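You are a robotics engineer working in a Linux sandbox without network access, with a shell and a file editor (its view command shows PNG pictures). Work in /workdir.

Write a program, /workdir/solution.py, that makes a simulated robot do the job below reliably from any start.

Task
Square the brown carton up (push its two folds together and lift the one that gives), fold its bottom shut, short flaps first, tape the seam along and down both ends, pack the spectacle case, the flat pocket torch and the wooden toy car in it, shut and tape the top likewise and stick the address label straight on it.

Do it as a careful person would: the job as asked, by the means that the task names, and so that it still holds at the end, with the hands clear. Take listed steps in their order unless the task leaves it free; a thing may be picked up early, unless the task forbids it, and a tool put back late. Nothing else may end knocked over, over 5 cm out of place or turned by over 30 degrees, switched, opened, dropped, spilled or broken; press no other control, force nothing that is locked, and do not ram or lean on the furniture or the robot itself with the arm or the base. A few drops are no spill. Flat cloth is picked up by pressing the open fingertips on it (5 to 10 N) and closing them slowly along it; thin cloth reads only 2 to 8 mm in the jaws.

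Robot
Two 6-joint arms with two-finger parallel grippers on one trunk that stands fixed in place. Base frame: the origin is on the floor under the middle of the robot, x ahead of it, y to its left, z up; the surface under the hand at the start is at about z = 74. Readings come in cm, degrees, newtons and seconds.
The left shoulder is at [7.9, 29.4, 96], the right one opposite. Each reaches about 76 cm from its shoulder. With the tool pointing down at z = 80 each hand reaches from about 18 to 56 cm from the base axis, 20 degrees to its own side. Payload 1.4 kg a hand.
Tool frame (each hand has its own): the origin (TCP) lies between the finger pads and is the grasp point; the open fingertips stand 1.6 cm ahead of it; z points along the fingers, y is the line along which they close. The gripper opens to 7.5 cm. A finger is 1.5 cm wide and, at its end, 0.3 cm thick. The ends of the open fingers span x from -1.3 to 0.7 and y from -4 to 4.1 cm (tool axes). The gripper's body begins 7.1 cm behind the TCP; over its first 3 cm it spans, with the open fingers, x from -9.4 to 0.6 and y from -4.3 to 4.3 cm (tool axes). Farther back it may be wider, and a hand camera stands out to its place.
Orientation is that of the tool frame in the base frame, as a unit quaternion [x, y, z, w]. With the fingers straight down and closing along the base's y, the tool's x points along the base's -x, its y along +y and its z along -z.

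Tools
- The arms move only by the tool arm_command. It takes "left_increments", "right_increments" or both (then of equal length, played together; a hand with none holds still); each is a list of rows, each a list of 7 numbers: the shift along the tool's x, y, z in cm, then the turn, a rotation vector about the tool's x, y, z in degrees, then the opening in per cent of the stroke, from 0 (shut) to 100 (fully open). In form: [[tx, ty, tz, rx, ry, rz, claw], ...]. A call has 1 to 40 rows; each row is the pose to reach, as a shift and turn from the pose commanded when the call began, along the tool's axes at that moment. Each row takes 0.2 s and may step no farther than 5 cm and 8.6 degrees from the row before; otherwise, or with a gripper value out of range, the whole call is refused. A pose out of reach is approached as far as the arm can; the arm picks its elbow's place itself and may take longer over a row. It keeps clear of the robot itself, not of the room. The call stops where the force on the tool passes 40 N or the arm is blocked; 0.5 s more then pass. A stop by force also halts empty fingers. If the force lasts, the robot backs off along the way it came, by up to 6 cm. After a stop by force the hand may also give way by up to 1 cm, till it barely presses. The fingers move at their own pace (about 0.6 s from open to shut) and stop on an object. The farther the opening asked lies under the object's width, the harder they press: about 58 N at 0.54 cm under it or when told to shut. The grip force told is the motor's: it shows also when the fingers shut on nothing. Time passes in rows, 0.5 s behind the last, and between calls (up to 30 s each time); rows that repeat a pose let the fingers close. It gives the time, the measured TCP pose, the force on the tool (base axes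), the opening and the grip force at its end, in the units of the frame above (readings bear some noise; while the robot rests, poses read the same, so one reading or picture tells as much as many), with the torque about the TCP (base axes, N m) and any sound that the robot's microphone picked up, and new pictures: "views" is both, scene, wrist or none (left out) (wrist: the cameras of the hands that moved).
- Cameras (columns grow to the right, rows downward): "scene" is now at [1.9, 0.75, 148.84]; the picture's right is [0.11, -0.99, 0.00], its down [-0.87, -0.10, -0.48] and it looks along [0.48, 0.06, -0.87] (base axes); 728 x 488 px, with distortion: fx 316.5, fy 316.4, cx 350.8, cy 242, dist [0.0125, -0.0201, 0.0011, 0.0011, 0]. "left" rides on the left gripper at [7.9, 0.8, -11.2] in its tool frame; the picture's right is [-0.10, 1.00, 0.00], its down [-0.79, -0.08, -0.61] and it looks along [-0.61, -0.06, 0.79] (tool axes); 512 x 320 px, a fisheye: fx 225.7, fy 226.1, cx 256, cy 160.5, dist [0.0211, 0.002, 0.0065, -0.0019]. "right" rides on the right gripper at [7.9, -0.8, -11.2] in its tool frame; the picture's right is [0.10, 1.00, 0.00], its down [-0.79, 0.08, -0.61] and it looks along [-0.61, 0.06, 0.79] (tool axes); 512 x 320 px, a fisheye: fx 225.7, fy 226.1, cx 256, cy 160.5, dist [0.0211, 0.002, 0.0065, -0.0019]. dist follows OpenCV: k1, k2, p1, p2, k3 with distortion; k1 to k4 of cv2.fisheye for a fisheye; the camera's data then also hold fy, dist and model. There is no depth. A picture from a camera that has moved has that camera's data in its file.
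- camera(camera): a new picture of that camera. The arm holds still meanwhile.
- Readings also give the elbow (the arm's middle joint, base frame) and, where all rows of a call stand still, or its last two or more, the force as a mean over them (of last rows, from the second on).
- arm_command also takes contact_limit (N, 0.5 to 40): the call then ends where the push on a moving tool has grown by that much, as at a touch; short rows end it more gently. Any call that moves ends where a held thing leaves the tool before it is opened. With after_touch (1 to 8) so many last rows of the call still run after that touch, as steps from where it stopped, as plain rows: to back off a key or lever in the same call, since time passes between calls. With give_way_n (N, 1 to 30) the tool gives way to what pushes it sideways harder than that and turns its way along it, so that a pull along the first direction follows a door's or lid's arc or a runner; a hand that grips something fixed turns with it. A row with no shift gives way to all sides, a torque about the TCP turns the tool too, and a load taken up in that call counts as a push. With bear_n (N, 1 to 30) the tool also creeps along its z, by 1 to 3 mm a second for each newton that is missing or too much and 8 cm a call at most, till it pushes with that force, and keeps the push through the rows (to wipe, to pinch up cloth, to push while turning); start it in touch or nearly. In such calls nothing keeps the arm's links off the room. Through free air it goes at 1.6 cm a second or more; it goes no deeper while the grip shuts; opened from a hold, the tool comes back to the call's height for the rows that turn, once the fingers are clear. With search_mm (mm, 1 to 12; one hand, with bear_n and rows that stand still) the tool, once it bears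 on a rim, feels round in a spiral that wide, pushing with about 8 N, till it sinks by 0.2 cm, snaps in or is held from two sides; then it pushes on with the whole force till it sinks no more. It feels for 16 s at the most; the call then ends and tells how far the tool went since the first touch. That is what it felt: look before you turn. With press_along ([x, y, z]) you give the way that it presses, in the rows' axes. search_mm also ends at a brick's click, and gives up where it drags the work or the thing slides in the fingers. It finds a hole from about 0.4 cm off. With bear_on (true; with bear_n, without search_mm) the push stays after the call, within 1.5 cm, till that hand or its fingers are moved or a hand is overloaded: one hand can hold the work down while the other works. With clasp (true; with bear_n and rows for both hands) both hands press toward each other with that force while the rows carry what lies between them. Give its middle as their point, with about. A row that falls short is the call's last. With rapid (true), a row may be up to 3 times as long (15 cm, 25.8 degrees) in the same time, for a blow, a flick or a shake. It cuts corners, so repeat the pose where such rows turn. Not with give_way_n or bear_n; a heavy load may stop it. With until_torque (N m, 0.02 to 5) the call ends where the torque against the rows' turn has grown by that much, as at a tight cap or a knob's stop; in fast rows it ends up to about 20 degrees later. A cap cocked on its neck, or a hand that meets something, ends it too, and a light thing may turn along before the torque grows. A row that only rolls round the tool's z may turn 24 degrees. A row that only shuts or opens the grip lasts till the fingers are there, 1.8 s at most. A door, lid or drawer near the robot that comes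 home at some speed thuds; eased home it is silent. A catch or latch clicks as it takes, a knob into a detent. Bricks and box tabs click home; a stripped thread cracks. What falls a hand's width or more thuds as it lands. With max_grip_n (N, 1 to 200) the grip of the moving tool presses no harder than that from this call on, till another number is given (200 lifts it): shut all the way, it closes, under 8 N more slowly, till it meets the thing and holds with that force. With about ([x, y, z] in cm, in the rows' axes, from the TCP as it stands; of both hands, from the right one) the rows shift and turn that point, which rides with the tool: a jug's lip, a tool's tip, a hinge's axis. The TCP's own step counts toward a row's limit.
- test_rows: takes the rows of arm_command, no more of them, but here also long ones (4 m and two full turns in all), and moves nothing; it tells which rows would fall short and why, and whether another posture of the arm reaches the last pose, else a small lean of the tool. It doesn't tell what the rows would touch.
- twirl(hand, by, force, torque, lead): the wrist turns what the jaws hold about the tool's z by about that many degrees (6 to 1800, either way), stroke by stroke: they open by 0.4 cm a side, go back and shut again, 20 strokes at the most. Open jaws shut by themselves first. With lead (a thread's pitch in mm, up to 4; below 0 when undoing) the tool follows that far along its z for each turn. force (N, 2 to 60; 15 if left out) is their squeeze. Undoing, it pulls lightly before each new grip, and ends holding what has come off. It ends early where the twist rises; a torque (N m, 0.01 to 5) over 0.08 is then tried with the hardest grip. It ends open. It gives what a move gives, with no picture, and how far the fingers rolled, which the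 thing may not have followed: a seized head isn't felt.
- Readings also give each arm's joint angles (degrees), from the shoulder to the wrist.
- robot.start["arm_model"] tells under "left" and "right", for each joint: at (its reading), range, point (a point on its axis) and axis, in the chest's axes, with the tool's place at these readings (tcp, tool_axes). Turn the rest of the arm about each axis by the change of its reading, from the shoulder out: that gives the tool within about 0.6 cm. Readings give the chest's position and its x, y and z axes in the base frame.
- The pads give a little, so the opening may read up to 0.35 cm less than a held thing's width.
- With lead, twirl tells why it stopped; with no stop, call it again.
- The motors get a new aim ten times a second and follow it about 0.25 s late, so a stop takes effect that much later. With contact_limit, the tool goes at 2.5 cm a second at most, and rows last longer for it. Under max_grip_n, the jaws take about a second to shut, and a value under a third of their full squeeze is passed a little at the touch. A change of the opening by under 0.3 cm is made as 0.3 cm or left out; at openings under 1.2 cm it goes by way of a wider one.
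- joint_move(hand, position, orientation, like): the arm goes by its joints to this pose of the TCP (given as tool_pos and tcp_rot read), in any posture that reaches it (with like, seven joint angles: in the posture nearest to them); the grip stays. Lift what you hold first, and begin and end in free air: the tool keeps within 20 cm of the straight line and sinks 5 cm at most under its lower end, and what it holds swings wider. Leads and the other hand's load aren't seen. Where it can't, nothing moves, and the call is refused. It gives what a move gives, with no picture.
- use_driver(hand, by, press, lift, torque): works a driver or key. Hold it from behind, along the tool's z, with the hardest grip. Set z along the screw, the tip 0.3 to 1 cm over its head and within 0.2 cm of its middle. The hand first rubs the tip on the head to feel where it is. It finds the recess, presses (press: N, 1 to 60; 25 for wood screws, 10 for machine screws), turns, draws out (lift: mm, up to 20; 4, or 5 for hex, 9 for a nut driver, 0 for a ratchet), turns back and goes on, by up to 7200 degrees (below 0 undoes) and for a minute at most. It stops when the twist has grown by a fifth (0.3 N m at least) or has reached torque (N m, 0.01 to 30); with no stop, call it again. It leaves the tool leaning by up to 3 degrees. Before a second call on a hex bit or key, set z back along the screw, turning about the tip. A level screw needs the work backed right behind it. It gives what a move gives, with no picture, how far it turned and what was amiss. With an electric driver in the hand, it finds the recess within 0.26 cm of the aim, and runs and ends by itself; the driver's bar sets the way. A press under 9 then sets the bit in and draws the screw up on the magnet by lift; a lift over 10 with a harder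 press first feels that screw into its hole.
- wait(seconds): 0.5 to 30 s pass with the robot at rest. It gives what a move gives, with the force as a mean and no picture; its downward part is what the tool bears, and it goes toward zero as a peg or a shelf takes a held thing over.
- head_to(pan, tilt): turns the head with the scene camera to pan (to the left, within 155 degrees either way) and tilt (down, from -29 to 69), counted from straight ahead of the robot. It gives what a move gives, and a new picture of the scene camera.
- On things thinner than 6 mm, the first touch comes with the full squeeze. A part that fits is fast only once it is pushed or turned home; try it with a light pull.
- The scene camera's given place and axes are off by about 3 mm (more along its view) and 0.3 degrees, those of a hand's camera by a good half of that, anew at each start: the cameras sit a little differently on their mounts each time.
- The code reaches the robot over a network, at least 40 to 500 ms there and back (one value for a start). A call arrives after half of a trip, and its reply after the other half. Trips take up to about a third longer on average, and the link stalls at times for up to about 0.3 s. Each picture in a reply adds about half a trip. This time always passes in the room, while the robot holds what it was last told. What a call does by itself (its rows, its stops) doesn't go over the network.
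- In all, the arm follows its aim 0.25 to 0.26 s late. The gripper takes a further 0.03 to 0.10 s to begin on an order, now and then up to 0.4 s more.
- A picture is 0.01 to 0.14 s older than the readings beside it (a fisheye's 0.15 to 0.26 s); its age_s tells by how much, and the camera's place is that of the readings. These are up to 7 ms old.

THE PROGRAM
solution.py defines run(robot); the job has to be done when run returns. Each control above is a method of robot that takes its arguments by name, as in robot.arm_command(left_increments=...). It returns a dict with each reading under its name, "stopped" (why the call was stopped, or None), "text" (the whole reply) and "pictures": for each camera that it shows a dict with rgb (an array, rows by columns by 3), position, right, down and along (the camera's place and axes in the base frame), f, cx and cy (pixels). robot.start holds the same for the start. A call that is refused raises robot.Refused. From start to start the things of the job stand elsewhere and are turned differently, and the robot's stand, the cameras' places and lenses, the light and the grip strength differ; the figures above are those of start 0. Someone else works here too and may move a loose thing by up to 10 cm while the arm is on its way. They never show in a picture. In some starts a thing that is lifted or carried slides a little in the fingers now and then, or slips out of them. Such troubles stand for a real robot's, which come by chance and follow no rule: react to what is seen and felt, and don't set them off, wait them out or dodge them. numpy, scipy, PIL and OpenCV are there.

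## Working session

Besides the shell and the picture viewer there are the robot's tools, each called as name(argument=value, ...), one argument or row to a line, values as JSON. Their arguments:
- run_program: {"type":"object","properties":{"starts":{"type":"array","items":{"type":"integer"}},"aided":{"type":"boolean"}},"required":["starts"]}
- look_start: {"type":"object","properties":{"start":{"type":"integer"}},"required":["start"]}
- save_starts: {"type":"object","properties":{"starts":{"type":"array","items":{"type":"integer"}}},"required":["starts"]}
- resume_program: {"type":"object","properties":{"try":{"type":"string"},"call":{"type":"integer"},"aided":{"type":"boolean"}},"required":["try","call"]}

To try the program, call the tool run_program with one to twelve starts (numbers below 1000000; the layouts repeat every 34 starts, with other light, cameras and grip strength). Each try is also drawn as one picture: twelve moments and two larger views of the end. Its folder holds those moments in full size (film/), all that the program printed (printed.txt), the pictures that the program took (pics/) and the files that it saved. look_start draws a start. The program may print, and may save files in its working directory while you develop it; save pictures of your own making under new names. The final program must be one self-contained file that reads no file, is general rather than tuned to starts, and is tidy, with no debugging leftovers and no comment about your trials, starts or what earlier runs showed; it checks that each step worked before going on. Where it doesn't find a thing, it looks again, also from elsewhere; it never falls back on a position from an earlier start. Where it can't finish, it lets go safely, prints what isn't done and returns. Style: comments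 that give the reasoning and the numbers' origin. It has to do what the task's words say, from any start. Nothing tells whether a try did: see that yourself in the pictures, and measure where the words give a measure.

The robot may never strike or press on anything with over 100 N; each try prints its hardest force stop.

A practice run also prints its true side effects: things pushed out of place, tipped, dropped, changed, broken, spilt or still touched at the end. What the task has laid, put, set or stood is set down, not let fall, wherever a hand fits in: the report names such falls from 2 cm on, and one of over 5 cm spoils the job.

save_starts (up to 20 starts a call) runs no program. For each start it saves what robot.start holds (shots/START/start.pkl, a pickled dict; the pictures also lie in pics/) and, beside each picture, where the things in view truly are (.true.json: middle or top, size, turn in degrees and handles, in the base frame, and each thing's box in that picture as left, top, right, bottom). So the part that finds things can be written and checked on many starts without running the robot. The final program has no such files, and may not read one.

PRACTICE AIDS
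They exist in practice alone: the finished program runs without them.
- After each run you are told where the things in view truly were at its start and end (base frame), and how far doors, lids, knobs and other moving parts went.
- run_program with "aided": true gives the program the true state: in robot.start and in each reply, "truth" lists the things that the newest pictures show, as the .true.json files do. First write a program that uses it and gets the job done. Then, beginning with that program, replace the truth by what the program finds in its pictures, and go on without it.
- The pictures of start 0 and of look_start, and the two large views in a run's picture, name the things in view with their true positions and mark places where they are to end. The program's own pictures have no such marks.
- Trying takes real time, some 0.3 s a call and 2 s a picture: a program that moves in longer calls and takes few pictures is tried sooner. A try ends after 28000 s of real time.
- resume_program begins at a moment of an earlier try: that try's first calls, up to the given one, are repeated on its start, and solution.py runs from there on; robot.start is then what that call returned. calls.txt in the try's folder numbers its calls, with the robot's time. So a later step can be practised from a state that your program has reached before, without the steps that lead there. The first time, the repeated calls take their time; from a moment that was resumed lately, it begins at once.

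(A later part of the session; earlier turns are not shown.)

```bash
cd /workdir && cat src/steps3.py
```

```text
# ---------------------------------------------------------------- forming the carton
# Angle of the short walls and the squeeze (N) at it, which falls as the walls get a lever. Past 100 degrees a wall
# would meet the left hand.
SQUEEZE = [(2, 24), (4, 24), (7, 23), (15, 16), (22, 12), (35, 8), (50, 6), (70, 4), (90, 4), (102, 4)]
SPRUNG = 45  # about where the walls spring back to
OUTWARD = {"left": -1, "right": 1}


def on_its_side(flat, shear):
    """The flat carton with its short walls raised, on the long wall that was under."""
    right = flat[:3, 0]
    T = pose(flat[:3, 3] + (cos(shear) - 1) * WIDTH / 2 * right, frame(cross(right, Z), x=right))
    return Carton(T, shear).resting()


def at_fold(hand, flat, slope, angle=2, force=0.0, outside=0.0, height=0.7):
    """The closed finger ends against a fold, pressing toward the other one. The right fold rises with the angle.

    The hand's slope is its tilt away from the carton, its lean toward the robot, a half turn or none, and how much nearer
    to the robot than the fold's middle it is. A leaning hand rolls, so that the lowest corner of its finger ends leads.
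    """
    tilt, lean, roll, nearer = slope
    out = OUTWARD[hand] * flat[:3, 0]
    middle = flat[:3, 3] - nearer * flat[:3, 1] + height * Z
    p = middle + ((LENGTH + WIDTH) / 2 + outside) * out
    push = -force * cos(angle / 2) * out
    if hand == "right":
        p = p + WIDTH * (out * (cos(angle) - cos(2)) + Z * (sin(angle) - sin(2)))
        push = force * unit(middle - (LENGTH + WIDTH) / 2 * out - p)
    else:
        p = p + np.clip(angle - 50, 0, 40) / 80 * Z
        tilt += max(0, angle - 100 + 0.75 * (90 - 2 * tilt)) * 0.4
    R = frame(-Z * cos(tilt) - out * sin(tilt), x=-flat[:3, 1]) @ rot(Z, roll + OUTWARD[hand] * min(lean, 20))
    return loaded(hand, tip_at(p, rot(flat[:3, 0], lean) @ R), (push, p))


def folds_plan(job, stages, skip=()):
    """Slopes with which both hands can follow the carton through stages of its flat place, the angle and the force.

    If they only slide it, the hands may stand more upright, and they may be at the flaps' edges too.
    """
    def way(hand, tilt, lean, roll, nearer):
        slope = tilt, lean, roll, nearer
        if not (lean and roll) and all(solve(hand, at_fold(hand, flat, slope, *stage))[1] > 2 for flat, *stage in stages):
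            return (come_down(at_fold(hand, stages[0][0], slope, outside=2.8))
                    + [at_fold(hand, flat, slope, angle) for flat, angle, _ in stages])

    def cost(tilt, lean, roll, nearer):
        return 0.04 * abs(tilt - tilts[0]) + 0.015 * lean + 0.3 * nearer / places[-1]

    tilts, places = ((28, 20, 36), (0, 3)) if stages[-1][1] > 2 else ((15, 25, 35), (0, 5, 10))
    best = Plan(-99.0, None, None)
    for nearer in places:
        if best.score < 0.8:
            plan = job.choose_both(way, [tilts, range(0, 51, 10), (0, 180), [nearer]], opening=0, enough=2.0, cost=cost,
                                   skip=["carton", *skip])
            best = max(best, plan, key=lambda entry: entry.score)
    return best


def feel_table(job, plan):
    """Brings the finger ends down beside the folds and gives the height that they read on the table."""
    flat = job.places["carton"]
    for hand in HANDS:
        job.opening[hand] = 0
        job.travel(hand, shifted(plan.way[hand][0], Z))
    sight = job.look()
    if not job.review(sight) or not job.find("carton", sight) or differ(job.places["carton"], flat, 1.2, 4):
        raise Missed("something has moved")
    job.put("carton", flat)
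    job.glide(**{h: [job.ahead(h, shifted(plan.way[h][1], 1.1 * Z))] for h in HANDS}, step=1)
    return {h: tip[2] - TABLE for h, tip in job.feel(HANDS, -Z).items()}


class Squeeze:
    """Both hands on the folds of the flat carton.

    Pushed at its outer corners the carton is at dead centre, and only a push at the creases between the two layers opens
    it. These lie 0.35 and 0.9 cm over the table. So the hands' height is put right again and again as the wrists bend.
    """

    def __init__(self, job, plan, heights):
        self.job, self.slopes, self.flat, self.angle = job, plan.choice, job.places["carton"], 2
        felt = feel_table(job, plan)
        # A leaning hand that drags on the table digs in, so the hands keep above it till they have met the folds.
        job.glide(**{h: [shifted(job.aim[h], Z)] for h in HANDS})
        self.height = {h: felt[h] + max(above, 0.45) for h, above in zip(HANDS, heights)}
        self.outside, self.lift = dict.fromkeys(HANDS, 2.2), dict.fromkeys(HANDS, 0.3)
        self.level(0)
        self.level(0)
        # The command for a push lies higher than the fold, so the hands must touch before they push.
        for outside in np.arange(0.4, -2.5, -0.45):
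            self.outside = dict.fromkeys(HANDS, outside)
            self.follow([(2, 0)], step=0.7)
            if self.slack() < -1.1:
                self.outside = {h: outside + self.behind(h) for h in HANDS}
                self.height = {h: felt[h] + above for h, above in zip(HANDS, heights)}
                return
        raise Stopped("the fingers do not meet the folds")

    def unloaded(self, hand):
        return apply(at_fold(hand, self.flat, self.slopes[hand], self.angle, 0, self.outside[hand], self.height[hand]), TIP)

    def behind(self, hand):
        return OUTWARD[hand] * self.flat[:3, 0] @ (self.job.tip(hand) - self.unloaded(hand))

    def slack(self):
        """How much nearer to each other the finger ends are than they should be."""
        return -sum(map(self.behind, HANDS))

    def follow(self, stages, **options):
        # Each newton bends the hand down by 0.013 cm more than it reads.
        self.job.glide(**{h: [at_fold(h, self.flat, self.slopes[h], angle, force, self.outside[h],
                                      self.height[h] + self.lift[h] + 0.013 * force) for angle, force in stages]
                          for h in HANDS}, **options)
        self.angle = stages[-1][0]

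    def level(self, force):
        self.follow([(self.angle, force)], step=0.7)
        for h in HANDS:
            self.lift[h] += np.clip(self.unloaded(h)[2] + 0.013 * force - self.job.tip(h)[2], -0.4, 0.4)

    def hold(self, force):
        self.level(force)
        if self.slack() > 1 + force / 12:
            raise Stopped("a finger has slid over its fold")

    def carry(self, goal, force, up):
        """Takes the carton to another place, so far above the table."""
        self.height = {h: z + up for h, z in self.height.items()}
        for self.flat in [self.flat] * (up > 0) + slide_way(self.flat, goal):
            self.job.put("carton", self.flat)
            self.hold(force)
        self.height = {h: z - up for h, z in self.height.items()}


def leave_folds(job, flat):
    job.glide(**{h: [shifted(job.aim[h], out * OUTWARD[h] * flat[:3, 0] + up * (Z - 0.3 * X)) for out, up in ((3, 1.5), (3, 7))]
                 for h in HANDS})


def slide_way(flat, goal, count=0):
    return [blend(flat, goal, t) for t in np.linspace(0, 1, count or 1 + steps(flat, goal, 2.5, 5))]


def sliding(flat, goal):
    return [(place, 2, 5) for place in slide_way(flat, goal, 4)]


def opening(flat, goal):
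    return ([(flat, *SQUEEZE[0])] + [(place, *SQUEEZE[3]) for place in slide_way(flat, goal, 3)]
            + [(goal, *stage) for stage in SQUEEZE[6::3]] + [(goal, 80, 4), (goal, SPRUNG, 0)])


def slide_carton(job, goal):
    """Slides the flat carton between the finger ends, which just clear the table."""
    plan = feasible(folds_plan(job, sliding(job.places["carton"], goal)), "slide the carton", -2.5)
    squeeze = Squeeze(job, plan, (0.35, 0.6))
    squeeze.carry(goal, 3.5, 0)
    squeeze.level(0)


def open_carton(job, goal, height, harder):
    """Squeezes the two folds together and lifts the right one on its arc. Once the folds have opened a little they are
    grooves that hold the finger ends, and the carton can be carried by them to where it is wanted next."""
    flat = job.places["carton"]
    squeeze = Squeeze(job, feasible(folds_plan(job, opening(flat, goal)), "reach the carton's folds", -2.5), (0.15, height))
    stages = [(angle, min(31, force * harder)) for angle, force in SQUEEZE]
    for share in (0.3, 0.55, 0.8, 1):
        squeeze.hold(share * stages[0][1])
    squeeze.follow(stages[:4], step=1)
    if differ(flat, goal, 1, 3):
        squeeze.carry(goal, stages[3][1], 1.0)
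    squeeze.follow(stages[3:7], step=1)
    # At 50 degrees, a carton that has come up flat keeps the hands 3.7 cm farther apart.
    if squeeze.slack() < -1.5:
        return squeeze.follow([(35, 6), (20, 6), (7, 6), (2, 5), (2, 0)], step=1)
    squeeze.follow(SQUEEZE[7:], step=1)
    job.call("wait", seconds=8)
    squeeze.follow([(90, 3), (70, 2), (55, 1), (SPRUNG, 0)], step=1.5)


def choose_places(job):
    """Where to leave the opened carton for standing it up, and whether to slide it there before opening it.

    The nearer it has to lie to the robot, the more it must be turned to the left hand, which takes it by a flap.
    The loose things are taken to be away, and the room that all this takes is reserved.
    """
    flat, fixed = job.places["carton"], job.others("carton", *LOOSE)
    places = [lying(x, y, yaw) for x, y, yaw in itertools.product(range(35, 51, 3), range(-34, -5, 4), range(-130, -69, 10))
              if yaw < -100 + 4 * (x - 39)]
    places = [T for T in places if room(filled(KINDS["carton"].blocks(T)), fixed) > 1.5]
    best_for_the_hand = lying(48, -20, -85), lying(41, -30, -120)
    places.sort(key=lambda T: min((0.6 * vec(*gap(T, flat)) + gap(T, good)) @ vec(1, 0.3) for good in best_for_the_hand))
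    best = (-99, None)
    for goal in [flat] + places:
        cartons = carton_way(job, on_its_side(goal, SPRUNG), LOOSE)
        stand = stand_plan(job, cartons, LOOSE)
        for slide in (False, True)[:1 + (goal is not flat)]:
            score, ways = stand.score + 0.5, [("left", stand.way)]
            for stages in [opening(goal, goal), sliding(flat, goal)] if slide else [opening(flat, goal)]:
                if score > best[0]:
                    plan = folds_plan(job, stages, LOOSE)
                    score, ways = min(score, plan.score + 1 - 0.6 * slide), ways + list((plan.way or {}).items())
            if score > best[0]:
                best = (score, goal, slide, cartons, ways)
            if best[0] > 0.8:
                break
        if best[0] > 0.8:
            break
    if best[1] is None:
        raise Failed("found no place to open the carton")
    _, goal, slide, cartons, ways = best
    swept = [KINDS["carton"].blocks(T) for T in slide_way(flat, goal)] + [carton.blocks() for carton in cartons]
    job.reserve(np.vstack([*map(filled, swept), *(b for hand, way in ways for b in job.shapes(hand, way, 0))]))
    return goal, slide


def square_up(job):
    """From try to try, the right hand meets its fold at another height and the squeeze gets harder."""
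    tries = [(0.9, 1), (1.1, 1.15), (0.75, 1.3), (1.0, 1.3), (1.25, 1.3), (0.6, 1.3), (0.9, 1.3)]
    planned_for = None
    for _ in range(16):
        if planned_for is None or differ(job.places["carton"], planned_for, 1, 3):
            planned_for, (goal, slide) = job.places["carton"], choose_places(job)
        if make_room(job):
            continue
        try:
            if slide:
                slide_carton(job, goal)
            elif tries:
                open_carton(job, goal, *tries.pop(0))
            else:
                break
        except Missed:
            job.search("carton", *LOOSE)
            continue
        except Stopped:
            pass
        flat = job.places["carton"]
        leave_folds(job, flat)
        if job.see_carton(on_its_side(flat, 25), shear=23) and job.carton.shear > 18:
            return job.reserve()
        job.put("carton", flat)
        job.search("carton")
    raise Failed("the carton did not open")


def see_again(job, shear=0):
    if not job.see_carton(job.carton, shear):
        raise Failed("lost sight of the carton")
    return job.carton


def still_there(job, shear=0):
    before = job.carton
    return not differ(see_again(job, shear).T, before.T, 1.5, 5)


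def again_if_missed(step):
    """Repeats a step if the carton turns out to be elsewhere before the hand has done anything to it."""
    def repeated(job, *args):
        for _ in range(4):
            try:
                return step(job, *args)
            except Missed:
                pass
        return step(job, *args)
    return repeated


def arrive(job, hand, opening, T, shear=0):
    job.opening[hand] = opening
    job.travel(hand, T)
    if not still_there(job, shear):
        raise Missed("the carton does not stay in place")


def grasp_flap(job, hand, opening, way, shear=0):
    arrive(job, hand, opening, way[0], shear)
    job.move(hand, *[job.ahead(hand, T) for T in way[1:]], step=1.5)
    job.jaws(hand, 0)
    if not CARD / 3 < job.width(hand) < 1:
        job.missed.append(way[-1])
        job.jaws(hand, opening)
        job.move(hand, *way[-2::-1])
        see_again(job, shear)
        raise Missed("cannot get hold of a flap")
    job.missed.clear()


def pinch(along, slant, flip, reach=5.8):
    """The hand on a flap, in the flap's frame. With a slant of 90 it comes along the crease."""
    return pose([along, 0, reach], frame(vec(sin(slant), 0, -cos(slant)), y=flip * Y))


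def at_bench(job, carton, shear):
    """The carton on the bench. However it is sheared, its far wall is in the same place."""
    carton = carton.but(T=job.bench, shear=shear)
    return carton.moved((job.bench[:3, 1] - carton.across) * WIDTH / 2).resting()


def carton_way(job, start, skip=()):
    """Poses of the carton from lying to standing on the bench, on the way that keeps farthest from other things."""
    goal = at_bench(job, start, start.shear)
    yaw = wrap(bearing(goal.seam) - bearing(start.seam))
    upright = pose(start.middle, goal.moved(yaw=-yaw).T[:3, :3])

    def way(lift, late_shift, late_turn):
        found = []
        for t in np.linspace(0, 1, 9):
            carton = start.but(T=blend(start.T, upright, min(1, 1.15 * t)))
            carton = carton.moved((goal.middle - start.middle) * t ** late_shift, yaw * t ** late_turn)
            found.append(carton.resting(lift * min(1, 5 * t, 4 * (1 - t))))
        return found

    best = (-99, None)
    for choice in itertools.product((3, 5.5), (0.6, 1, 2), (0.6, 1, 2)):
        cartons = way(*choice)
        free = room(np.vstack([filled(c.blocks()) for c in cartons[1:-1]]), job.others("carton", *skip) + TRUNK)
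        best = max(best, (free, cartons), key=lambda entry: entry[0])
        if free > 1.5:
            break
    return best[1]


def stand_plan(job, cartons, skip=()):
    """The flap bends outward as far as the hand must point down to take it, and keeps a third of that bend.

    The lower finger keeps a centimetre more from the short flap beside it: rising under that, it would shear the tube flat.
    """
    start = cartons[0]

    def way(bend, along, slant, reach):
        grip = pinch(along, slant, -1, reach)
        held = [c.hinge(1, -bend * max(0.35, 1 - i / 3)) @ grip for i, c in enumerate(cartons)]
        level = pose((start.hinge(1, 0) @ grip)[:3, 3], held[0][:3, :3])
        return [shifted(level, (10.8 - reach) * start.axis), level, held[0]] + held

    beside = [Block(start.hinge(2) @ pose(FLAP / 2 * Z), (WIDTH, CARD + 2, FLAP + 2))]
    work = [start.blocks() + beside] * 2 + [start.blocks(held=1) + beside] * 2 + [c.blocks(held=1) for c in cartons[1:]]
    return job.choose("left", way, [range(5, 36, 10), range(1, 8), range(-75, -29, 5), (6.2, 7)], work=work,
                      opening=[OPEN, OPEN, 4] + [1] * len(cartons), skip=["carton", *skip], enough=2.0,
                      cost=lambda bend, along, slant, reach: 0.02 * bend + 0.08 * max(0, bend - 25) + 0.03 * along + reach - 6.2)


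@again_if_missed
def stand_up(job):
    """Takes the lying carton by its upper long flap and stands it on the bench. The left hand keeps hold."""
    cartons = carton_way(job, job.carton)
    plan = feasible(stand_plan(job, cartons), "stand the carton up", -3)
    grasp_flap(job, "left", OPEN, plan.way[:3], 6 * (job.carton.lower is not None))
    job.move("left", *plan.way[4:], step=1.5, turn=4, hold=1)
    # If the pinch is nearer to the flap's edge than meant, the hand now bears on the carton.
    job.move("left", shifted(job.aim["left"], max(0, (job.at("left") - job.aim["left"])[2, 3]) * Z))
    job.put_carton(cartons[-1].folded(1, -0.35 * plan.choice[0]))


def off_flap(job, hand, k):
    """Opens a pinch and leaves over the flap's edge."""
    job.jaws(hand, 3.5)
    job.move(hand, shifted(job.aim[hand], 5.5 * job.carton.hinge(k)[:3, 2]))


SPREAD = -38  # a long flap that is bent out so far springs back to about -17 degrees


@again_if_missed
def take_near_flap(job, cartons=(), mates=None):
    """The right hand takes the near long flap from above, with a grip that it can keep through these poses of the
    carton. It keeps to the right half, since the left hand will work at the other end."""
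    cartons = [job.carton] * 2 + [job.carton.folded(3, SPREAD), *cartons]

    def way(*choice):
        held = [c.hinge(3) @ pinch(*choice) for c in cartons]
        return [shifted(held[0], 5 * Z)] + held[1:]

    plan = feasible(job.choose("right", way, [(4, 6, 8), range(-75, 46, 15), (1, -1)], skip=["carton"], enough=2.0,
                               opening=[OPEN] * 2 + [2] * (len(cartons) - 2), work=[c.blocks() for c in cartons],
                               mates=mates and mates[:1] * 3 + mates,
                               cost=lambda along, slant, flip: 0.1 * (8 - along) + 0.01 * abs(slant + 15)), "take the near flap")
    grasp_flap(job, "right", OPEN, plan.way[:2])
    return pinch(*plan.choice)


def steer(job, hand):
    """Slides the held carton back to the bench: each pinch turns it by the few degrees that the hand is off."""
    seen = see_again(job)
    goal = at_bench(job, seen, seen.shear)
    job.move(hand, goal.T @ inv(seen.T) @ job.aim[hand], step=1, turn=3)
    job.put_carton(goal)


def set_square(job):
    """Shears the tube to square by its two long flaps: as far past it as it goes first, since the creases keep only two
    thirds of a bend."""
    job.carton = job.carton.but(shear=job.carton.shear + 10)
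    carton, flaps = see_again(job, 20), {"left": 1, "right": 3}
    if differ(carton.T, at_bench(job, carton, carton.shear).T, 2, 6):
        steer(job, "left")
        carton = see_again(job, 10)

    def stages(*shears):
        return [at_bench(job, carton, shear).moved(0.6 * Z - 5 * max(0, -cos(shear)) * job.bench[:3, 0]) for shear in shears]

    def follow(cartons, **options):
        job.glide(**{h: [c.hinge(k) @ grips[h] for c in cartons] for h, k in flaps.items()}, step=1, **options)

    grips, check = {"left": inv(carton.hinge(1)) @ job.aim["left"]}, [carton] + stages(carton.shear, 90, 133)
    grips["right"] = take_near_flap(job, check, job.shapes("left", [c.hinge(1) @ grips["left"] for c in check]))
    follow(stages(*np.linspace(carton.shear, 133, 9)))
    job.call("wait", seconds=10)
    square = at_bench(job, carton, 90).folded(1, 0)
    follow(stages(*range(120, 89, -10)) + [square], hold=2)
    job.put_carton(square)
    for hand, k in flaps.items():
        off_flap(job, hand, k)
    job.park("left")
    see_again(job, 10)
```

```bash
cd /workdir && cat src/steps6.py src/e40.py; cat src/model.py; ls runs | tail -12
```

```text
# ---------------------------------------------------------------- the label
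LABEL_HELD = vec(-3.7, 0, 0)  # the finger ends stop 0.4 cm short of the feeder
LABEL_ASIDE = 3.6  # from the seam, so that the label lies on one flap as on the leaflet


def label_grip(flip, slant, pitch=0):
    """The jaws over and under the end of the label that juts out."""
    return tip_at(LABEL_HELD, rot(Y, pitch) @ frame(heading(slant), y=flip * Z))


def label_place(carton):
    return carton.T @ pose([0, LABEL_ASIDE, HEIGHT / 2 + CARD])


def laying(place, flip, slant, pitch):
    """The hand comes down till the label, drooping head first, has slid out flat. The lower finger stays clear of the top."""
    return [shifted(place @ label_grip(flip, slant, pitch), up * Z) for up in (10, 4, 1.0)]


def label_plan(job):
    label, place = job.places["label"], label_place(job.carton)

    def way(flip, slant, taking, pitch):
        T = label @ label_grip(flip, slant, taking)
        return [shifted(T, -4 * label[:3, 0]), shifted(T, 0.2 * Z), shifted(T, 7 * Z + label[:3, 0]), *laying(place, flip, slant, pitch)]

    return job.choose("left", way, [(1, -1), (0, -15, 15, -30, 30), (0, 10, 20, 30), (20, 26, 32)], opening=[4, 4, 0, 0, 0, 0],
                      cost=lambda flip, slant, taking, pitch: 0.03 * (abs(slant) + taking + pitch - 20), enough=2.0,
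                      skip=["label", "carton"], work=[job.blocks["label"][:1]] * 3 + [job.carton.blocks()] * 3)


def see_label(job, place):
    """Where the label lies on the carton, from its white part between the head and the end that may still be held up."""
    sight = job.look()
    white = ~grown(~grown(sight.mask("grey") & (sight.light > 0.1), 2), 2)
    score = np.where(white, 1.0, np.where(sight.mask("card", "tape"), -1.0, 0.0))
    flat = sight.draw([prism(place @ pose(5 * X), oblong(14, 18), 0, 0)]) > 0

    def solids(x, y, yaw):
        return [prism(place @ pose([x, y, 0], rot(Z, yaw)) @ pose(-0.9 * X), oblong(LABEL[0] - 1.8, LABEL[1]), 0, 0)]

    (x, y, yaw), share, against = sight.fit(score * flat, solids, [(0, y, 0) for y in (-2, 0, 2)], (1.5, 1.5, 8))
    if TRACE or KEEP.get("label"): print("   label %.1f %.1f %.1f" % (x, y, yaw), round(share, 2), round(against, 2), true_label(job))
    return place @ pose([x, y, 0], rot(Z, yaw)) if share > 0.25 and against < 0.1 else None


@again_if_missed
def lay_label(job):
    """Peels the label off its feeder and lays it on the carton, where it slides freely till it is pressed."""
    job.search("label")
    label, plan = job.places["label"], feasible(label_plan(job), "reach the label", -2.5)
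    job.opening["left"] = 4
    job.travel("left", plan.way[0])
    if job.find("label", job.look()) and differ(job.places["label"], label, 1.2, 6):
        raise Missed("the label has moved")
    job.settle({"left": plan.way[0]}, turn=True)
    job.move("left", job.ahead("left", plan.way[1]), step=1)
    job.jaws("left", 0)
    job.move("left", plan.way[2], step=0.8)
    flip, slant, _, pitch = plan.choice
    job.load["left"] = Block(inv(label_grip(flip, slant)) @ pose([1, 0, -1.5]), (9, LABEL[1], 3)).balls()
    job.travel("left", plan.way[3], step=3, turn=6)
    job.load["left"] = job.load["left"][:0]
    place = aim = label_place(see_again(job))
    for _ in range(3):
        over, near, low = laying(aim, flip, slant, pitch)
        job.move("left", job.ahead("left", near), step=1.5, turn=4)
        job.move("left", job.ahead("left", low), step=0.7)
        seen = see_label(job, place)
        if seen is None:
            job.move("left", over)
            raise Missed("the label does not show on the carton")
        if not differ(seen, place, 1.0, 1.5):
            break
        job.move("left", job.ahead("left", near), step=1)
        aim = place @ inv(seen) @ aim
    else:
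        job.move("left", job.ahead("left", laying(aim, flip, slant, pitch)[2]), step=0.7, turn=3)
    return place


def stick_label(job):
    """The right hand presses the label's head on before the left one lets go, and then rubs all of it down."""
    place = lay_label(job)
    strokes = [apply(place, [x, y, 0]) for x, y in ((3.5, 0), (-4.8, 0), (-4.8, 2.5), (4.8, 2.5), (4.8, -2.5), (-4.8, -2.5), (0, 0), (5, 0))]

    def way(*slope):
        return [pointing(p, *slope) for p in [strokes[0] + 5 * Z, *strokes]]

    mates = [job.body("left")] * 2 + job.shapes("left", [PARKED["left"]]) * (len(strokes) - 1)
    plan = feasible(job.choose("right", way, [(80, 70, 60, 50), range(-60, 101, 20), (0, 90, -90, 180)], opening=0, skip=["carton"],
                               cost=lambda pitch, azimuth, roll: 0.02 * (80 - pitch), enough=2.5, mates=mates,
                               work=[job.carton.blocks()] * len(mates)), "press the label on")
    job.opening["right"] = 0
    job.travel("right", plan.way[0])
    job.move("right", job.ahead("right", shifted(plan.way[1], 1.5 * Z)), step=1)
    job.feel(["right"], -Z, 4, 0.25)
    job.jaws("left", 1.2)
    job.move("left", *[shifted(job.aim["left"], -back * place[:3, 0] + up * Z) for back, up in ((4, 0.4), (7, 5))], step=1)
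    job.park("left")
    job.move("right", *[shifted(job.aim["right"], p - strokes[0]) for p in strokes[1:]], step=1)
    job.move("right", shifted(job.aim["right"], 6 * Z))
    job.park("right")
    place = label_place(see_again(job))
    seen = see_label(job, place)
    if seen is None or differ(seen, place, 3, 5):
        raise Failed("the label is not straight on the carton")
def main(job):
    global TRACE; TRACE=1; KEEP['label']=1
    job.search(*KINDS); job.bench=choose_bench(job); mark('survey')
    square_up(job); job.park('right'); stand_up(job); set_square(job); ready_gun(job)
    shut_end(job); tape_seam(job); turn_over(job)
    pack(job)
    shut_end(job); tape_seam(job); stick_label(job); return_gun(job); mark('done')


# ---------------------------------------------------------------- shapes
TABLE = 74.0
TIP = vec(-0.3, 0, 1.6)  # middle of the finger ends in the tool frame


class Block:
    """A box in the room: the pose of its middle and its half sizes."""

    def __init__(self, T, size):
        self.T, self.half = T, np.asarray(size, float) / 2

    def distance(self, pts):
        d = np.abs((pts - self.T[:3, 3]) @ self.T[:3, :3]) - self.half
        return np.linalg.norm(np.maximum(d, 0), axis=-1) + np.minimum(d.max(-1), 0)

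    def balls(self, radius=1.5):
        """Balls that roughly fill the block."""
        radius = min(radius, *self.half)
        rows = [np.linspace(radius - h, h - radius, int(np.ceil(h / 2))) if h > 2 else [0] for h in self.half]
        middles = apply(self.T, list(itertools.product(*rows)))
        return np.column_stack([middles, np.full(len(middles), radius)])


def filled(blocks):
    return np.vstack([block.balls() for block in blocks])


# The stand with the plate that carries the arms, and the mast of the head. They are measured in the scene picture;
# the robot keeps another 1.8 cm round the stand.
TRUNK = [Block(pose([4.3, 0, 71.3]), (24, 86, 40)), Block(pose([-3, 0, 120]), (8, 8, 62))]

# Balls (x, y, z, radius) that cover a finger, with y counted from its pad, and the rest of a hand.
FINGER = np.array([[0.3, 0.15, 1.35, 0.25], [-1, 0.15, 1.35, 0.25], [0.1, 0.5, -1.5, 0.5], [-3.1, 0.5, -1.5, 0.5],
                   [-1.5, 0.5, -1.5, 0.5], *([x, 0.7, -3.1, 0.7] for x in (-0.1, -1.9, -3.7, -5.5)),
                   *([x, 1.0, -4.8, 1.0] for x in (-0.3, -2.3, -4.4, -6.4)), [-8.4, 1.0, -5.2, 1.0]])
FINGER_ENDS = [i + first for first in (0, len(FINGER)) for i in range(3)]
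PALM = np.array([[x, y, -8.3, 1.4] for x in (-0.6, -4.4, -8.2) for y in (-3.1, 0, 3.1)]
                + [[-4.4, 0, -12.5, 3.6], [-4.4, 0, -16.6, 4.0], [3, 0, -11.8, 1.0], [8.2, 0, -11.8, 2.4]])


def balls(hand, q, opening=0.0):
    """Balls that cover the hand and the arm, in the base frame."""
    T, joints = chain(hand, q)
    finger = FINGER + vec(0, opening / 2, 0, 0)
    local = np.vstack([finger, finger * vec(1, -1, 1, 1), PALM])
    shoulder, elbow, wrist = joints[:3]
    motor = joints[3] + 7 * rot(Z, q[0]) @ rot(Y, sum(q[1:4])) @ Z
    arm = [[*motor, 3.3], [*wrist, 4.5], [*elbow, 5.5]] + [[*(elbow + (wrist - elbow) * t), 4.5] for t in (0.25, 0.5, 0.75)]
    arm += [[*(shoulder + (elbow - shoulder) * t), 4.0] for t in (0.5, 0.75)]
    return np.vstack([np.column_stack([apply(T, local[:, :3]), local[:, 3]]), arm])


def room(b, blocks):
    """Least distance between balls and blocks."""
    return min([(k.distance(b[:, :3]) - b[:, 3]).min() for k in blocks], default=99.0)


def apart(a, b):
    """Least distance between two sets of balls."""
    return (np.linalg.norm(a[:, None, :3] - b[None, :, :3], axis=-1) - a[:, None, 3] - b[None, :, 3]).min()


def between(a, b):
    """Room between two arms, less what the robot itself keeps: 1.5 cm, and 4.8 round an elbow and a square forearm.

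    The last 49 balls are the arm's own; any before them cover what it holds, of which the robot knows nothing.
    """
    kept = np.full((len(a), len(b)), 1.5)
    kept[-6:-2, -49:] = kept[-49:, -6:-2] = 4.8
    return (np.linalg.norm(a[:, None, :3] - b[None, :, :3], axis=-1) - a[:, None, 3] - b[None, :, 3] - kept).min()


def own_room(hand, b):
    """Distance of the hand and forearm from the trunk, and of the hand from the arm's own shoulder and upper arm."""
    own = np.vstack([b[-2:], [[*BASE[hand], 6.0]]])
    return min(room(b[:-2], TRUNK), apart(b[:-6], own))


# The carton's inner sizes, the length of its flaps and the card's thickness. The creases of the
# short flaps lie one card lower than those of the long ones, which are to lie on top.
LENGTH, WIDTH, HEIGHT, FLAP, CARD = 22.0, 16.0, 10.1, 8.0, 0.35


class Carton:
    """The carton: x runs along the seam and z toward the end that is worked on.

    Its sides are counted round z from +x on, so that 0 and 2 are the short ones. The flaps' angles
    are 0 when open and 90 when shut; None stands for an end that is taped or of no interest.
    """

    def __init__(self, T, shear=90, upper=(0, 0, 0, 0), lower=(0, 0, 0, 0)):
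        self.T, self.shear, self.upper, self.lower = T, shear, upper, lower
        self.middle, self.seam, self.axis = T[:3, 3], T[:3, 0], T[:3, 2]
        self.across = rot(self.axis, shear) @ self.seam

    def but(self, **changes):
        return Carton(**{**dict(T=self.T, shear=self.shear, upper=self.upper, lower=self.lower), **changes})

    def side(self, k):
        """Middle of a wall's inner face, the way along it, the way out of it, and its length."""
        sign = 1 if k < 2 else -1
        if k % 2:
            p, along, length = self.across * WIDTH / 2, -self.seam, LENGTH
        else:
            p, along, length = self.seam * LENGTH / 2, self.across, WIDTH
        return self.middle + sign * p, sign * along, sign * cross(along, self.axis), length

    def flap(self, k, angle, end=1):
        """Middle of a flap's crease, the way from there to its edge, and the way out of its outer face."""
        p, _, out, _ = self.side(k)
        up = end * self.axis
        crease = p + up * (HEIGHT / 2 - (0 if k % 2 else 0.4))
        return crease, up * cos(angle) - out * sin(angle), out * cos(angle) + up * sin(angle)

    def hinge(self, k, angle=None):
        """The frame of an upper flap: x runs along its crease, z from there toward its edge."""
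        crease, edge, face = self.flap(k, self.upper[k] if angle is None else angle)
        return pose(crease + CARD / 2 * face, frame(edge, x=self.side(k)[1]))

    def folded(self, k, angle):
        return self.but(upper=(*self.upper[:k], angle, *self.upper[k + 1:]))

    def on_flap(self, k, angle, reach, along=0.0, above=0.0):
        """A point on or above the outer face of an upper flap."""
        crease, edge, face = self.flap(k, angle)
        return crease + reach * edge + along * self.side(k)[1] + (CARD + above) * face

    def blocks(self, held=None):
        """The walls and the open flaps, without an upper flap that is held."""
        found = []
        for k in range(4):
            p, along, out, length = self.side(k)
            found.append(Block(pose(p + out * CARD / 2, frame(out, x=along)), (length, HEIGHT, CARD)))
            for end, angles in ((1, self.upper), (-1, self.lower)):
                if angles is not None and (end, k) != (1, held):
                    crease, edge, face = self.flap(k, angles[k], end)
                    middle = crease + edge * FLAP / 2 + face * CARD / 2
                    found.append(Block(pose(middle, frame(face, x=along)), (length, FLAP, CARD)))
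        return found

    def panels(self):
        """The corners of each wall, open flap and shut end."""
        found = []
        for k in range(4):
            p, along, out, length = self.side(k)
            ends = np.outer((-1, 1), along * length / 2)
            found.append(np.vstack([p + out * CARD + ends + e * self.axis * HEIGHT / 2 for e in (1, -1)]))
            for end, angles in ((1, self.upper), (-1, self.lower)):
                if angles is not None:
                    crease, edge, face = self.flap(k, angles[k], end)
                    found.append(np.vstack([crease + face * CARD + ends * 0.97 + r * edge for r in (0, FLAP)]))
        walls = np.vstack(found[::len(found) // 4])
        for end, angles in ((1, self.upper), (-1, self.lower)):
            if angles is None:
                found.append(walls[end * (walls - self.middle) @ self.axis > 0] + end * CARD * self.axis)
        return found

    def moved(self, shift=0 * Z, yaw=0.0):
        return self.but(T=shifted(turned(self.T, Z, yaw, self.middle), shift))

    def resting(self, above=0.0):
        """The same carton with its lowest point on the table, or so far above it."""
        return self.moved((TABLE + above - np.vstack(self.panels())[:, 2].min()) * Z)

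    def hull(self):
        """Solid blocks round the body and round the flaps of each end, for moves through free air."""
        found = [Block(self.T, (LENGTH + 2 * CARD + WIDTH * abs(cos(self.shear)), WIDTH + 2 * CARD, HEIGHT))]
        for end, angles in ((1, self.upper), (-1, self.lower)):
            if angles is not None:
                height = FLAP * max(0.05, max(cos(a) for a in angles))
                wider = 2 * FLAP * max(0, sin(-min(angles)))
                size = (2 * found[0].half[0] + wider, 2 * found[0].half[1] + wider, height)
                found.append(Block(self.T @ pose([0, 0, end * (HEIGHT + height) / 2]), size))
        return found
075_start20
075_start22
075_start3
075_start7
075_start9
076_start0
076_start1
076_start17
076_start20
076_start22
076_start3
076_start7
```

```bash
cd /workdir && ./py tools/lg.py 076_start20 168 178; ./py tools/lg.py 076_start7 262 272; cat tools/lg.py; cat src/dbg.py
```

```text
168 t382 r tip [ 46.7 -28.9  91.6] lag [ 0.6 -0.3  1. ] az -50 p 54 y [-0.7 -0.7  0. ] F [2. 0. 8.] w 0.0 hold_short_flaps
169 t384 l tip [ 46.5 -14.6  97.3] lag [0.1 0.1 0.5] az -56 p -1 y [0.7 0.5 0.5] F [0. 1. 4.] w 0.28 
170 t386 r tip [ 45.8 -27.3 103. ] lag [-0.1  0.  -0. ] az -49 p 54 y [-0.8 -0.7  0. ] F [ 0. -0. -1.] w 0.0 
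171 t390 l tip [ 44.2 -16.1  95.3] lag [-0.2 -0.2  2. ] az -57 p -5 y [0.2 0.2 1. ] F [-2.  4. 10.] w 0.28 
173 t396 r tip [ 50.4 -26.2  99.2] lag [-0.  -0.1  0.1] az -30 p 65 y [ 0.5  0.9 -0. ] F [3. 1. 0.] w 0.0 
174 t398 r tip [ 50.1 -26.3  95.2] lag [ 0.3 -0.3  1.7] az -29 p 65 y [0.5 0.9 0. ] F [-4.  2. 25.] w 0.0 
175 t399 l tip [ 44.5 -16.2  95.9] lag [-0.1 -0.3  2. ] az -57 p -5 y [0.2 0.2 1. ] F [-2.  3.  3.] w 1.56 
262 t595 r tip [ 47.  -29.   91.8] lag [ 0.8 -0.   1.1] az -50 p 54 y [-0.7 -0.7  0. ] F [ 1.  1. 12.] w 0.0 hold_short_flaps
263 t598 l tip [ 46.5 -14.6  97.4] lag [ 0.  -0.   0.6] az -57 p -1 y [0.7 0.5 0.5] F [ 2. -1.  2.] w 0.27 
264 t600 r tip [ 46.  -27.3 102.9] lag [ 0.2  0.  -0.1] az -49 p 54 y [-0.8 -0.7  0. ] F [2. 2. 0.] w 0.0 
265 t604 l tip [ 44.2 -16.3  95.8] lag [-0.2 -0.3  2.4] az -58 p -5 y [0.2 0.2 0.9] F [-3.  3. 10.] w 0.27 
267 t610 r tip [ 50.6 -26.2  99.4] lag [-0.1  0.1  0.2] az -30 p 65 y [ 0.5  0.9 -0. ] F [-3. -1. -1.] w 0.0 
268 t612 r tip [ 50.6 -26.2  95. ] lag [0.5 0.1 1.7] az -28 p 65 y [0.5 0.9 0. ] F [-4.  1. 24.] w 0.0 
269 t614 l tip [ 44.5 -16.   96.1] lag [-0.  -0.2  2.1] az -57 p -6 y [0.2 0.2 1. ] F [-1.  2.  1.] w 1.57 
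# ./py tools/lg.py RUN [i j]: tips, tool z, commands and forces of a run's log
import sys,pickle,glob,numpy as np
exec(open('/workdir/src/geo.py').read()); TIP=vec(-0.3,0,1.6); np.set_printoptions(precision=1,suppress=True,linewidth=200)
L=pickle.load(open((glob.glob(f'/workdir/runs/{sys.argv[1]}*')[0] if '_start' not in sys.argv[1] else f'/workdir/runs/{sys.argv[1]}')+'/log.pkl','rb'))
a,b=(int(sys.argv[2]),int(sys.argv[3])) if len(sys.argv)>3 else (0,len(L))
for i in range(a,min(b+1,len(L))):
    r=L[i]
    for h in HANDS:
        if h+'_cmd' in r:
            T=pose(r[h+'_tool_pos'],Rot.from_quat(r[h+'_tcp_rot']).as_matrix()); C=r[h+'_cmd']; z=T[:3,2]
            print(i,f"t{r['t']:.0f}",h[0],'tip',apply(T,TIP),'lag',apply(T,TIP)-apply(C,TIP),'az %.0f p %.0f'%(bearing(z),90-acos(-z[2])),'y',T[:3,1],'F',np.round(r[h+'_ft_force']),'w',r[h+'_grip_width'],r.get('tag',''))

import pickle, json, time, os, sys, itertools, traceback
np.set_printoptions(precision=1, suppress=True, linewidth=170)
VERBOSE=False; DRY=False; TRUTH={}; LOG=[]; KEEP={}; RESUME=None; JOB=[]
def snapshot(s): return pickle.dumps(({k:v for k,v in vars(s).items() if k not in('robot','now')},KEEP)) if False else pickle.dumps((plain({k:v for k,v in vars(s).items() if k not in('robot','now','random')}),plain(KEEP)))
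def plain(v):
    if isinstance(v,Block): return ('#B',v.T,v.half*2)
    if isinstance(v,Carton): return ('#C',v.T,v.shear,v.upper,v.lower)
    if isinstance(v,dict): return {k:plain(x) for k,x in v.items()}
    if isinstance(v,list): return [plain(x) for x in v]
    return v
def unplain(v):
    if isinstance(v,tuple) and v and isinstance(v[0],str) and v[0] in('#B','#C'): return (Block if v[0]=='#B' else Carton)(*v[1:])
    if isinstance(v,dict): return {k:unplain(x) for k,x in v.items()}
    if isinstance(v,list): return [unplain(x) for x in v]
    return v
_note=Arms.note
def note(s,r):
    if r.get('truth') and (r.get('pictures') or {}).get('scene') is not None:
        for k in [k for k,v in TRUTH.items() if 'now' in v]: del TRUTH[k]
    for t in r.get('truth') or []: TRUTH[t['name'].replace('brown carton ','')]=t
    LOG.append({k:v for k,v in r.items() if k!='pictures'})
    if 'heard:' in r.get('text',''):
        heard=r['text'].split('heard:')[1].split('\n')[0].strip()
        if heard.replace('rip','').strip(', ') not in('','nothing'): print('   heard',len(LOG)-1,heard[:60])
    return _note(s,r)
Arms.note=note
def mark(tag):
    s=JOB[0]; LOG[-1]['job']=snapshot(s); LOG[-1]['known']=dict(TRUTH); LOG[-1]['tag']=tag
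    print(f"== {tag} #{len(LOG)-1} t{s.now['t']:.0f} cpu{time.process_time():.0f}")
_play=Arms.play
def play(s,paths,**k):
    for h,p in paths.items():
        m=min(solve(h,T)[1] for T in p)
        if m<-1: print('  !! margin',len(LOG),h,round(m,1),solve(h,min(p,key=lambda T:solve(h,T)[1]))[0].round(),[f.name for f in traceback.extract_stack() if f.name not in('play','glide','move','jaws','follow','travel','settle')][-1])
    try: _play(s,paths,**k)
    finally:
        r=s.now; LOG[-1]['job']=snapshot(s)
        notes=[l for l in r['text'].split('\n') if l and not any(l.startswith(w) for w in('t:','left_','right_','chest','head pan','left joints allow','right joints allow','stops so far','heard'))]
        for h,p in paths.items():
            M=s.at(h); LOG[-1][h+'_cmd']=p[-1]
            if VERBOSE or r['stopped'] or notes: print(f"#{len(LOG)-1} t{r['t']:.0f} {h[0]}",M[:3,3].round(1),'e',(M[:3,3]-p[-1][:3,3]).round(1),round(gap(M,p[-1])[1]),'F',s.force(h).round(),'w',s.width(h),(r['stopped'] or '')[:90],' | '.join(notes)[:140])
Arms.play=play
_init=Job.__init__
def init(s,robot):
    _init(s,robot); JOB[:]=[s]
    if RESUME:
        import base64,zlib
        R=pickle.loads(zlib.decompress(base64.b64decode(RESUME))); TRUTH.update(R['truth'])
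        j,k=pickle.loads(R['job']); vars(s).update(unplain(j)); KEEP.update(unplain(k))
    LOG[-1].update(job=snapshot(s),known=dict(TRUTH))
Job.__init__=init
WHY={}
def why(s,hand,way,opening=None,skip=(),work=None,mates=None,**k):
    out=[]; held=len(s.load[hand])
    for i,(T,w) in enumerate(zip(way,np.broadcast_to(opening,len(way)))):
        q,m=solve(hand,T); j=np.minimum(q-Q_LO,Q_HI-q); out.append((m/5,i,'q%d=%d'%(j.argmin(),q[j.argmin()]) if j.min()<=m+1e-6 else 'reach'))
        b=s.shape(hand,q,w); rest=np.delete(b[held:],FINGER_ENDS,0); ids=np.delete(np.arange(len(b)-held),FINGER_ENDS)
        for n,ks in s.blocks.items():
            if n not in skip: out.append((room(b,ks),i,n))
        out.append((own_room(hand,b),i,'own')); out.append((2.5*((rest[:,2]-rest[:,3]).min()-TABLE),i,'table'))
        for n,blk in enumerate(work[i] if work else()):
            d=blk.distance(rest[:,:3])-rest[:,3]; out.append((2.5*d.min(),i,'work%d/ball%d'%(n,ids[d.argmin()])))
        if mates: out.append((between(b,mates[i]),i,'mate'))
    return '%s %s@%d=%.1f'%(hand[0],*min(out)[:0:-1],min(out)[0])
_choose=Arms.choose
def choose(s,hand,make,choices,cost=None,enough=3.0,**k):
    p=_choose(s,hand,make,choices,cost,enough,**k)
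    if p.way: WHY[id(p.way)]=(p.way,why(s,hand,p.way,**k))
    return p
Arms.choose=choose
_feasible=feasible
def feasible(plan,what,least=-1.0):
    ways=plan.way.values() if isinstance(plan.way,dict) else [plan.way]
    if isinstance(plan.way,np.ndarray): return (print('  plan',round(float(plan.score),1),what,'()',plan.choice[0],plan.way[:2,3]) if VERBOSE or DRY or plan.score<0 or KEEP.get('plans') else 0) or _feasible(plan,what,least)
    if VERBOSE or DRY or plan.score<0 or KEEP.get('plans'): print('  plan',round(float(plan.score),1),what,tuple(plan.choice.values()) if isinstance(plan.choice,dict) else plan.choice,*[WHY.get(id(w),'--')[1] for w in ways])
    return _feasible(plan,what,least)
def state(tag=''):
    t=TRUTH; c=t.get('brown carton',{})
    g=lambda k:round(t[k]['now']) if k in t else '-'
    if c: print('   TRUTH',tag,c.get('centre'),c.get('yaw'),c.get('tilt'),'walls',*[g(k+' wall') for k in('left','back','right')],'bot',*[g(k+' bottom flap') for k in('left','right','front','back')],'top',*[g(k+' top flap') for k in('left','right','front','back')])
def see(job,tag=''):
    if not DRY: job.look(); state(tag)
_see=Job.see_carton
def see_carton(s,guess,*a,**k):
    K=_see(s,guess,*a,**k); c=TRUTH.get('brown carton')
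    if K is None: print('   carton not seen')
    elif c:
        e=min([K.side(i)[0]+.17*K.side(i)[2]-c['centre'] for i in(1,3)],key=np.linalg.norm); w=[TRUTH[n]['now'] for n in('left wall','right wall') if n in TRUTH]
        print('   seen',K.middle,round(bearing(K.seam)),round(K.shear),'moved',(K.middle-guess.middle)[:2],'err',e,round(wrap(bearing(K.seam)-c['yaw'],180)),'true shear',w[:1],'tilt',c['tilt'])
    return K
Job.see_carton=see_carton
def traced(f,n):
    def g(job,*a,**k):
        r=f(job,*a,**k)
        if KEEP.get('plans'): see(job)
        mark('moved '+a[0] if n.startswith('move_') else n+' '+a[0] if n=='pack_good' else n); return r
    return g
for _n in 'bend_short_flap iron_short_flap spread_near_flap hold_short_flaps finish_long_flap draw_tape move_good move_gun slide_carton square_up stand_up set_square shut_end tape_seam lay_over turn_over pack_good lay_label stick_label press_long_flaps'.split():
    if _n in globals(): globals()[_n]=traced(globals()[_n],_n)
TRACE=False
def true_roller(job,seam):
    if DRY or TRACE<2: return ''
    job.look(); g=TRUTH.get('blue tape gun'); G=job.at('right')@inv(TAPING_GRIP); d=vec(*g['centre'])-apply(G,[-14.15,5,0]); return vec(d@seam.way,d@cross(seam.way,Z),d[2])
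def true_label(job):
    l,c=TRUTH.get('address label'),TRUTH.get('brown carton')
    return l and c and 'true yaw %.0f'%wrap(l['yaw']-c['yaw'],90)+' tilt %d z'%l['tilt']+str(l.get('foot_top_z'))
def dry_patch():
    def roller(s,job):
        p=(job.aim['right']@inv(TAPING_GRIP))[:3,3]-s.top; a,z=p@s.way,p[2]
        n=sys._getframe(2).f_lineno; f=sys._getframe(1).f_locals['stages'][-1]; a,z=f[0],f[1]
        return (END,-1) if a>END-.5 and z>0 else (a+2*(a<-10),1.2) if z>1.1 else (END*np.sign(a),z)
    Seam.centre=lambda *a:0; Squeeze.slack=lambda s:-1.2; Seam.roller=roller; _d=draw_tape; Sight0=type('S',(),dict(mask=lambda s,*a:np.zeros((2,2),bool),draw=lambda s,*a:np.ones((2,2)))); _l=Job.look; Job.look=lambda s,*a,**k:(_l(s,*a,**k),Sight0())[1]
    Job.review=lambda s,sight:True; globals().update(flap_left_up=lambda job:0,see_label=lambda job,place:place); globals().update(shows_inside=lambda job,name:True,tape_shows=lambda job:True,draw_tape=lambda job:_d(job) or True)
def finish():
    pickle.dump(LOG,open('log.pkl','wb')); print(' '*2600)
def run(robot):
    job=Job(robot)
    try: main(job)
    except Exception as e:
        print('FAILED',repr(e),[f'{f.name}:{f.lineno}' for f in traceback.extract_tb(e.__traceback__)[2:] if f.name not in('g','repeated','feasible','play','glide','move')]); KEEP['failed']=repr(e)
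    if not DRY: job.call('head_to',pan=150,tilt=-20); finish()
def probe(job,tag=''):
    see(job,tag)
    for h in HANDS: print('      ',h[0],'tip',job.tip(h),'lag',job.tip(h)-apply(job.aim[h],TIP),'F',job.force(h).round())

_follow=Squeeze.follow
def follow(s,stages,**k):
    if not KEEP.get('probe') or DRY or len(stages)<3 or stages[0][0]>stages[-1][0]: return _follow(s,stages,**k)
    for st in stages:
        _follow(s,[st],**k); j=s.job; j.look(); c=TRUTH['brown carton']; w=[TRUTH[n]['now'] for n in('left wall','right wall') if n in TRUTH]
        print('     cmd',st[0],round(st[1]),'true',w[:1],'tilt',c['tilt'],'z',c['centre'][2],'slack %.1f'%s.slack(),*[(j.tip(h)[2]-s.unloaded(h)[2]).round(1) for h in HANDS],*[j.force(h)[1:].round() for h in HANDS])
Squeeze.follow=follow
```

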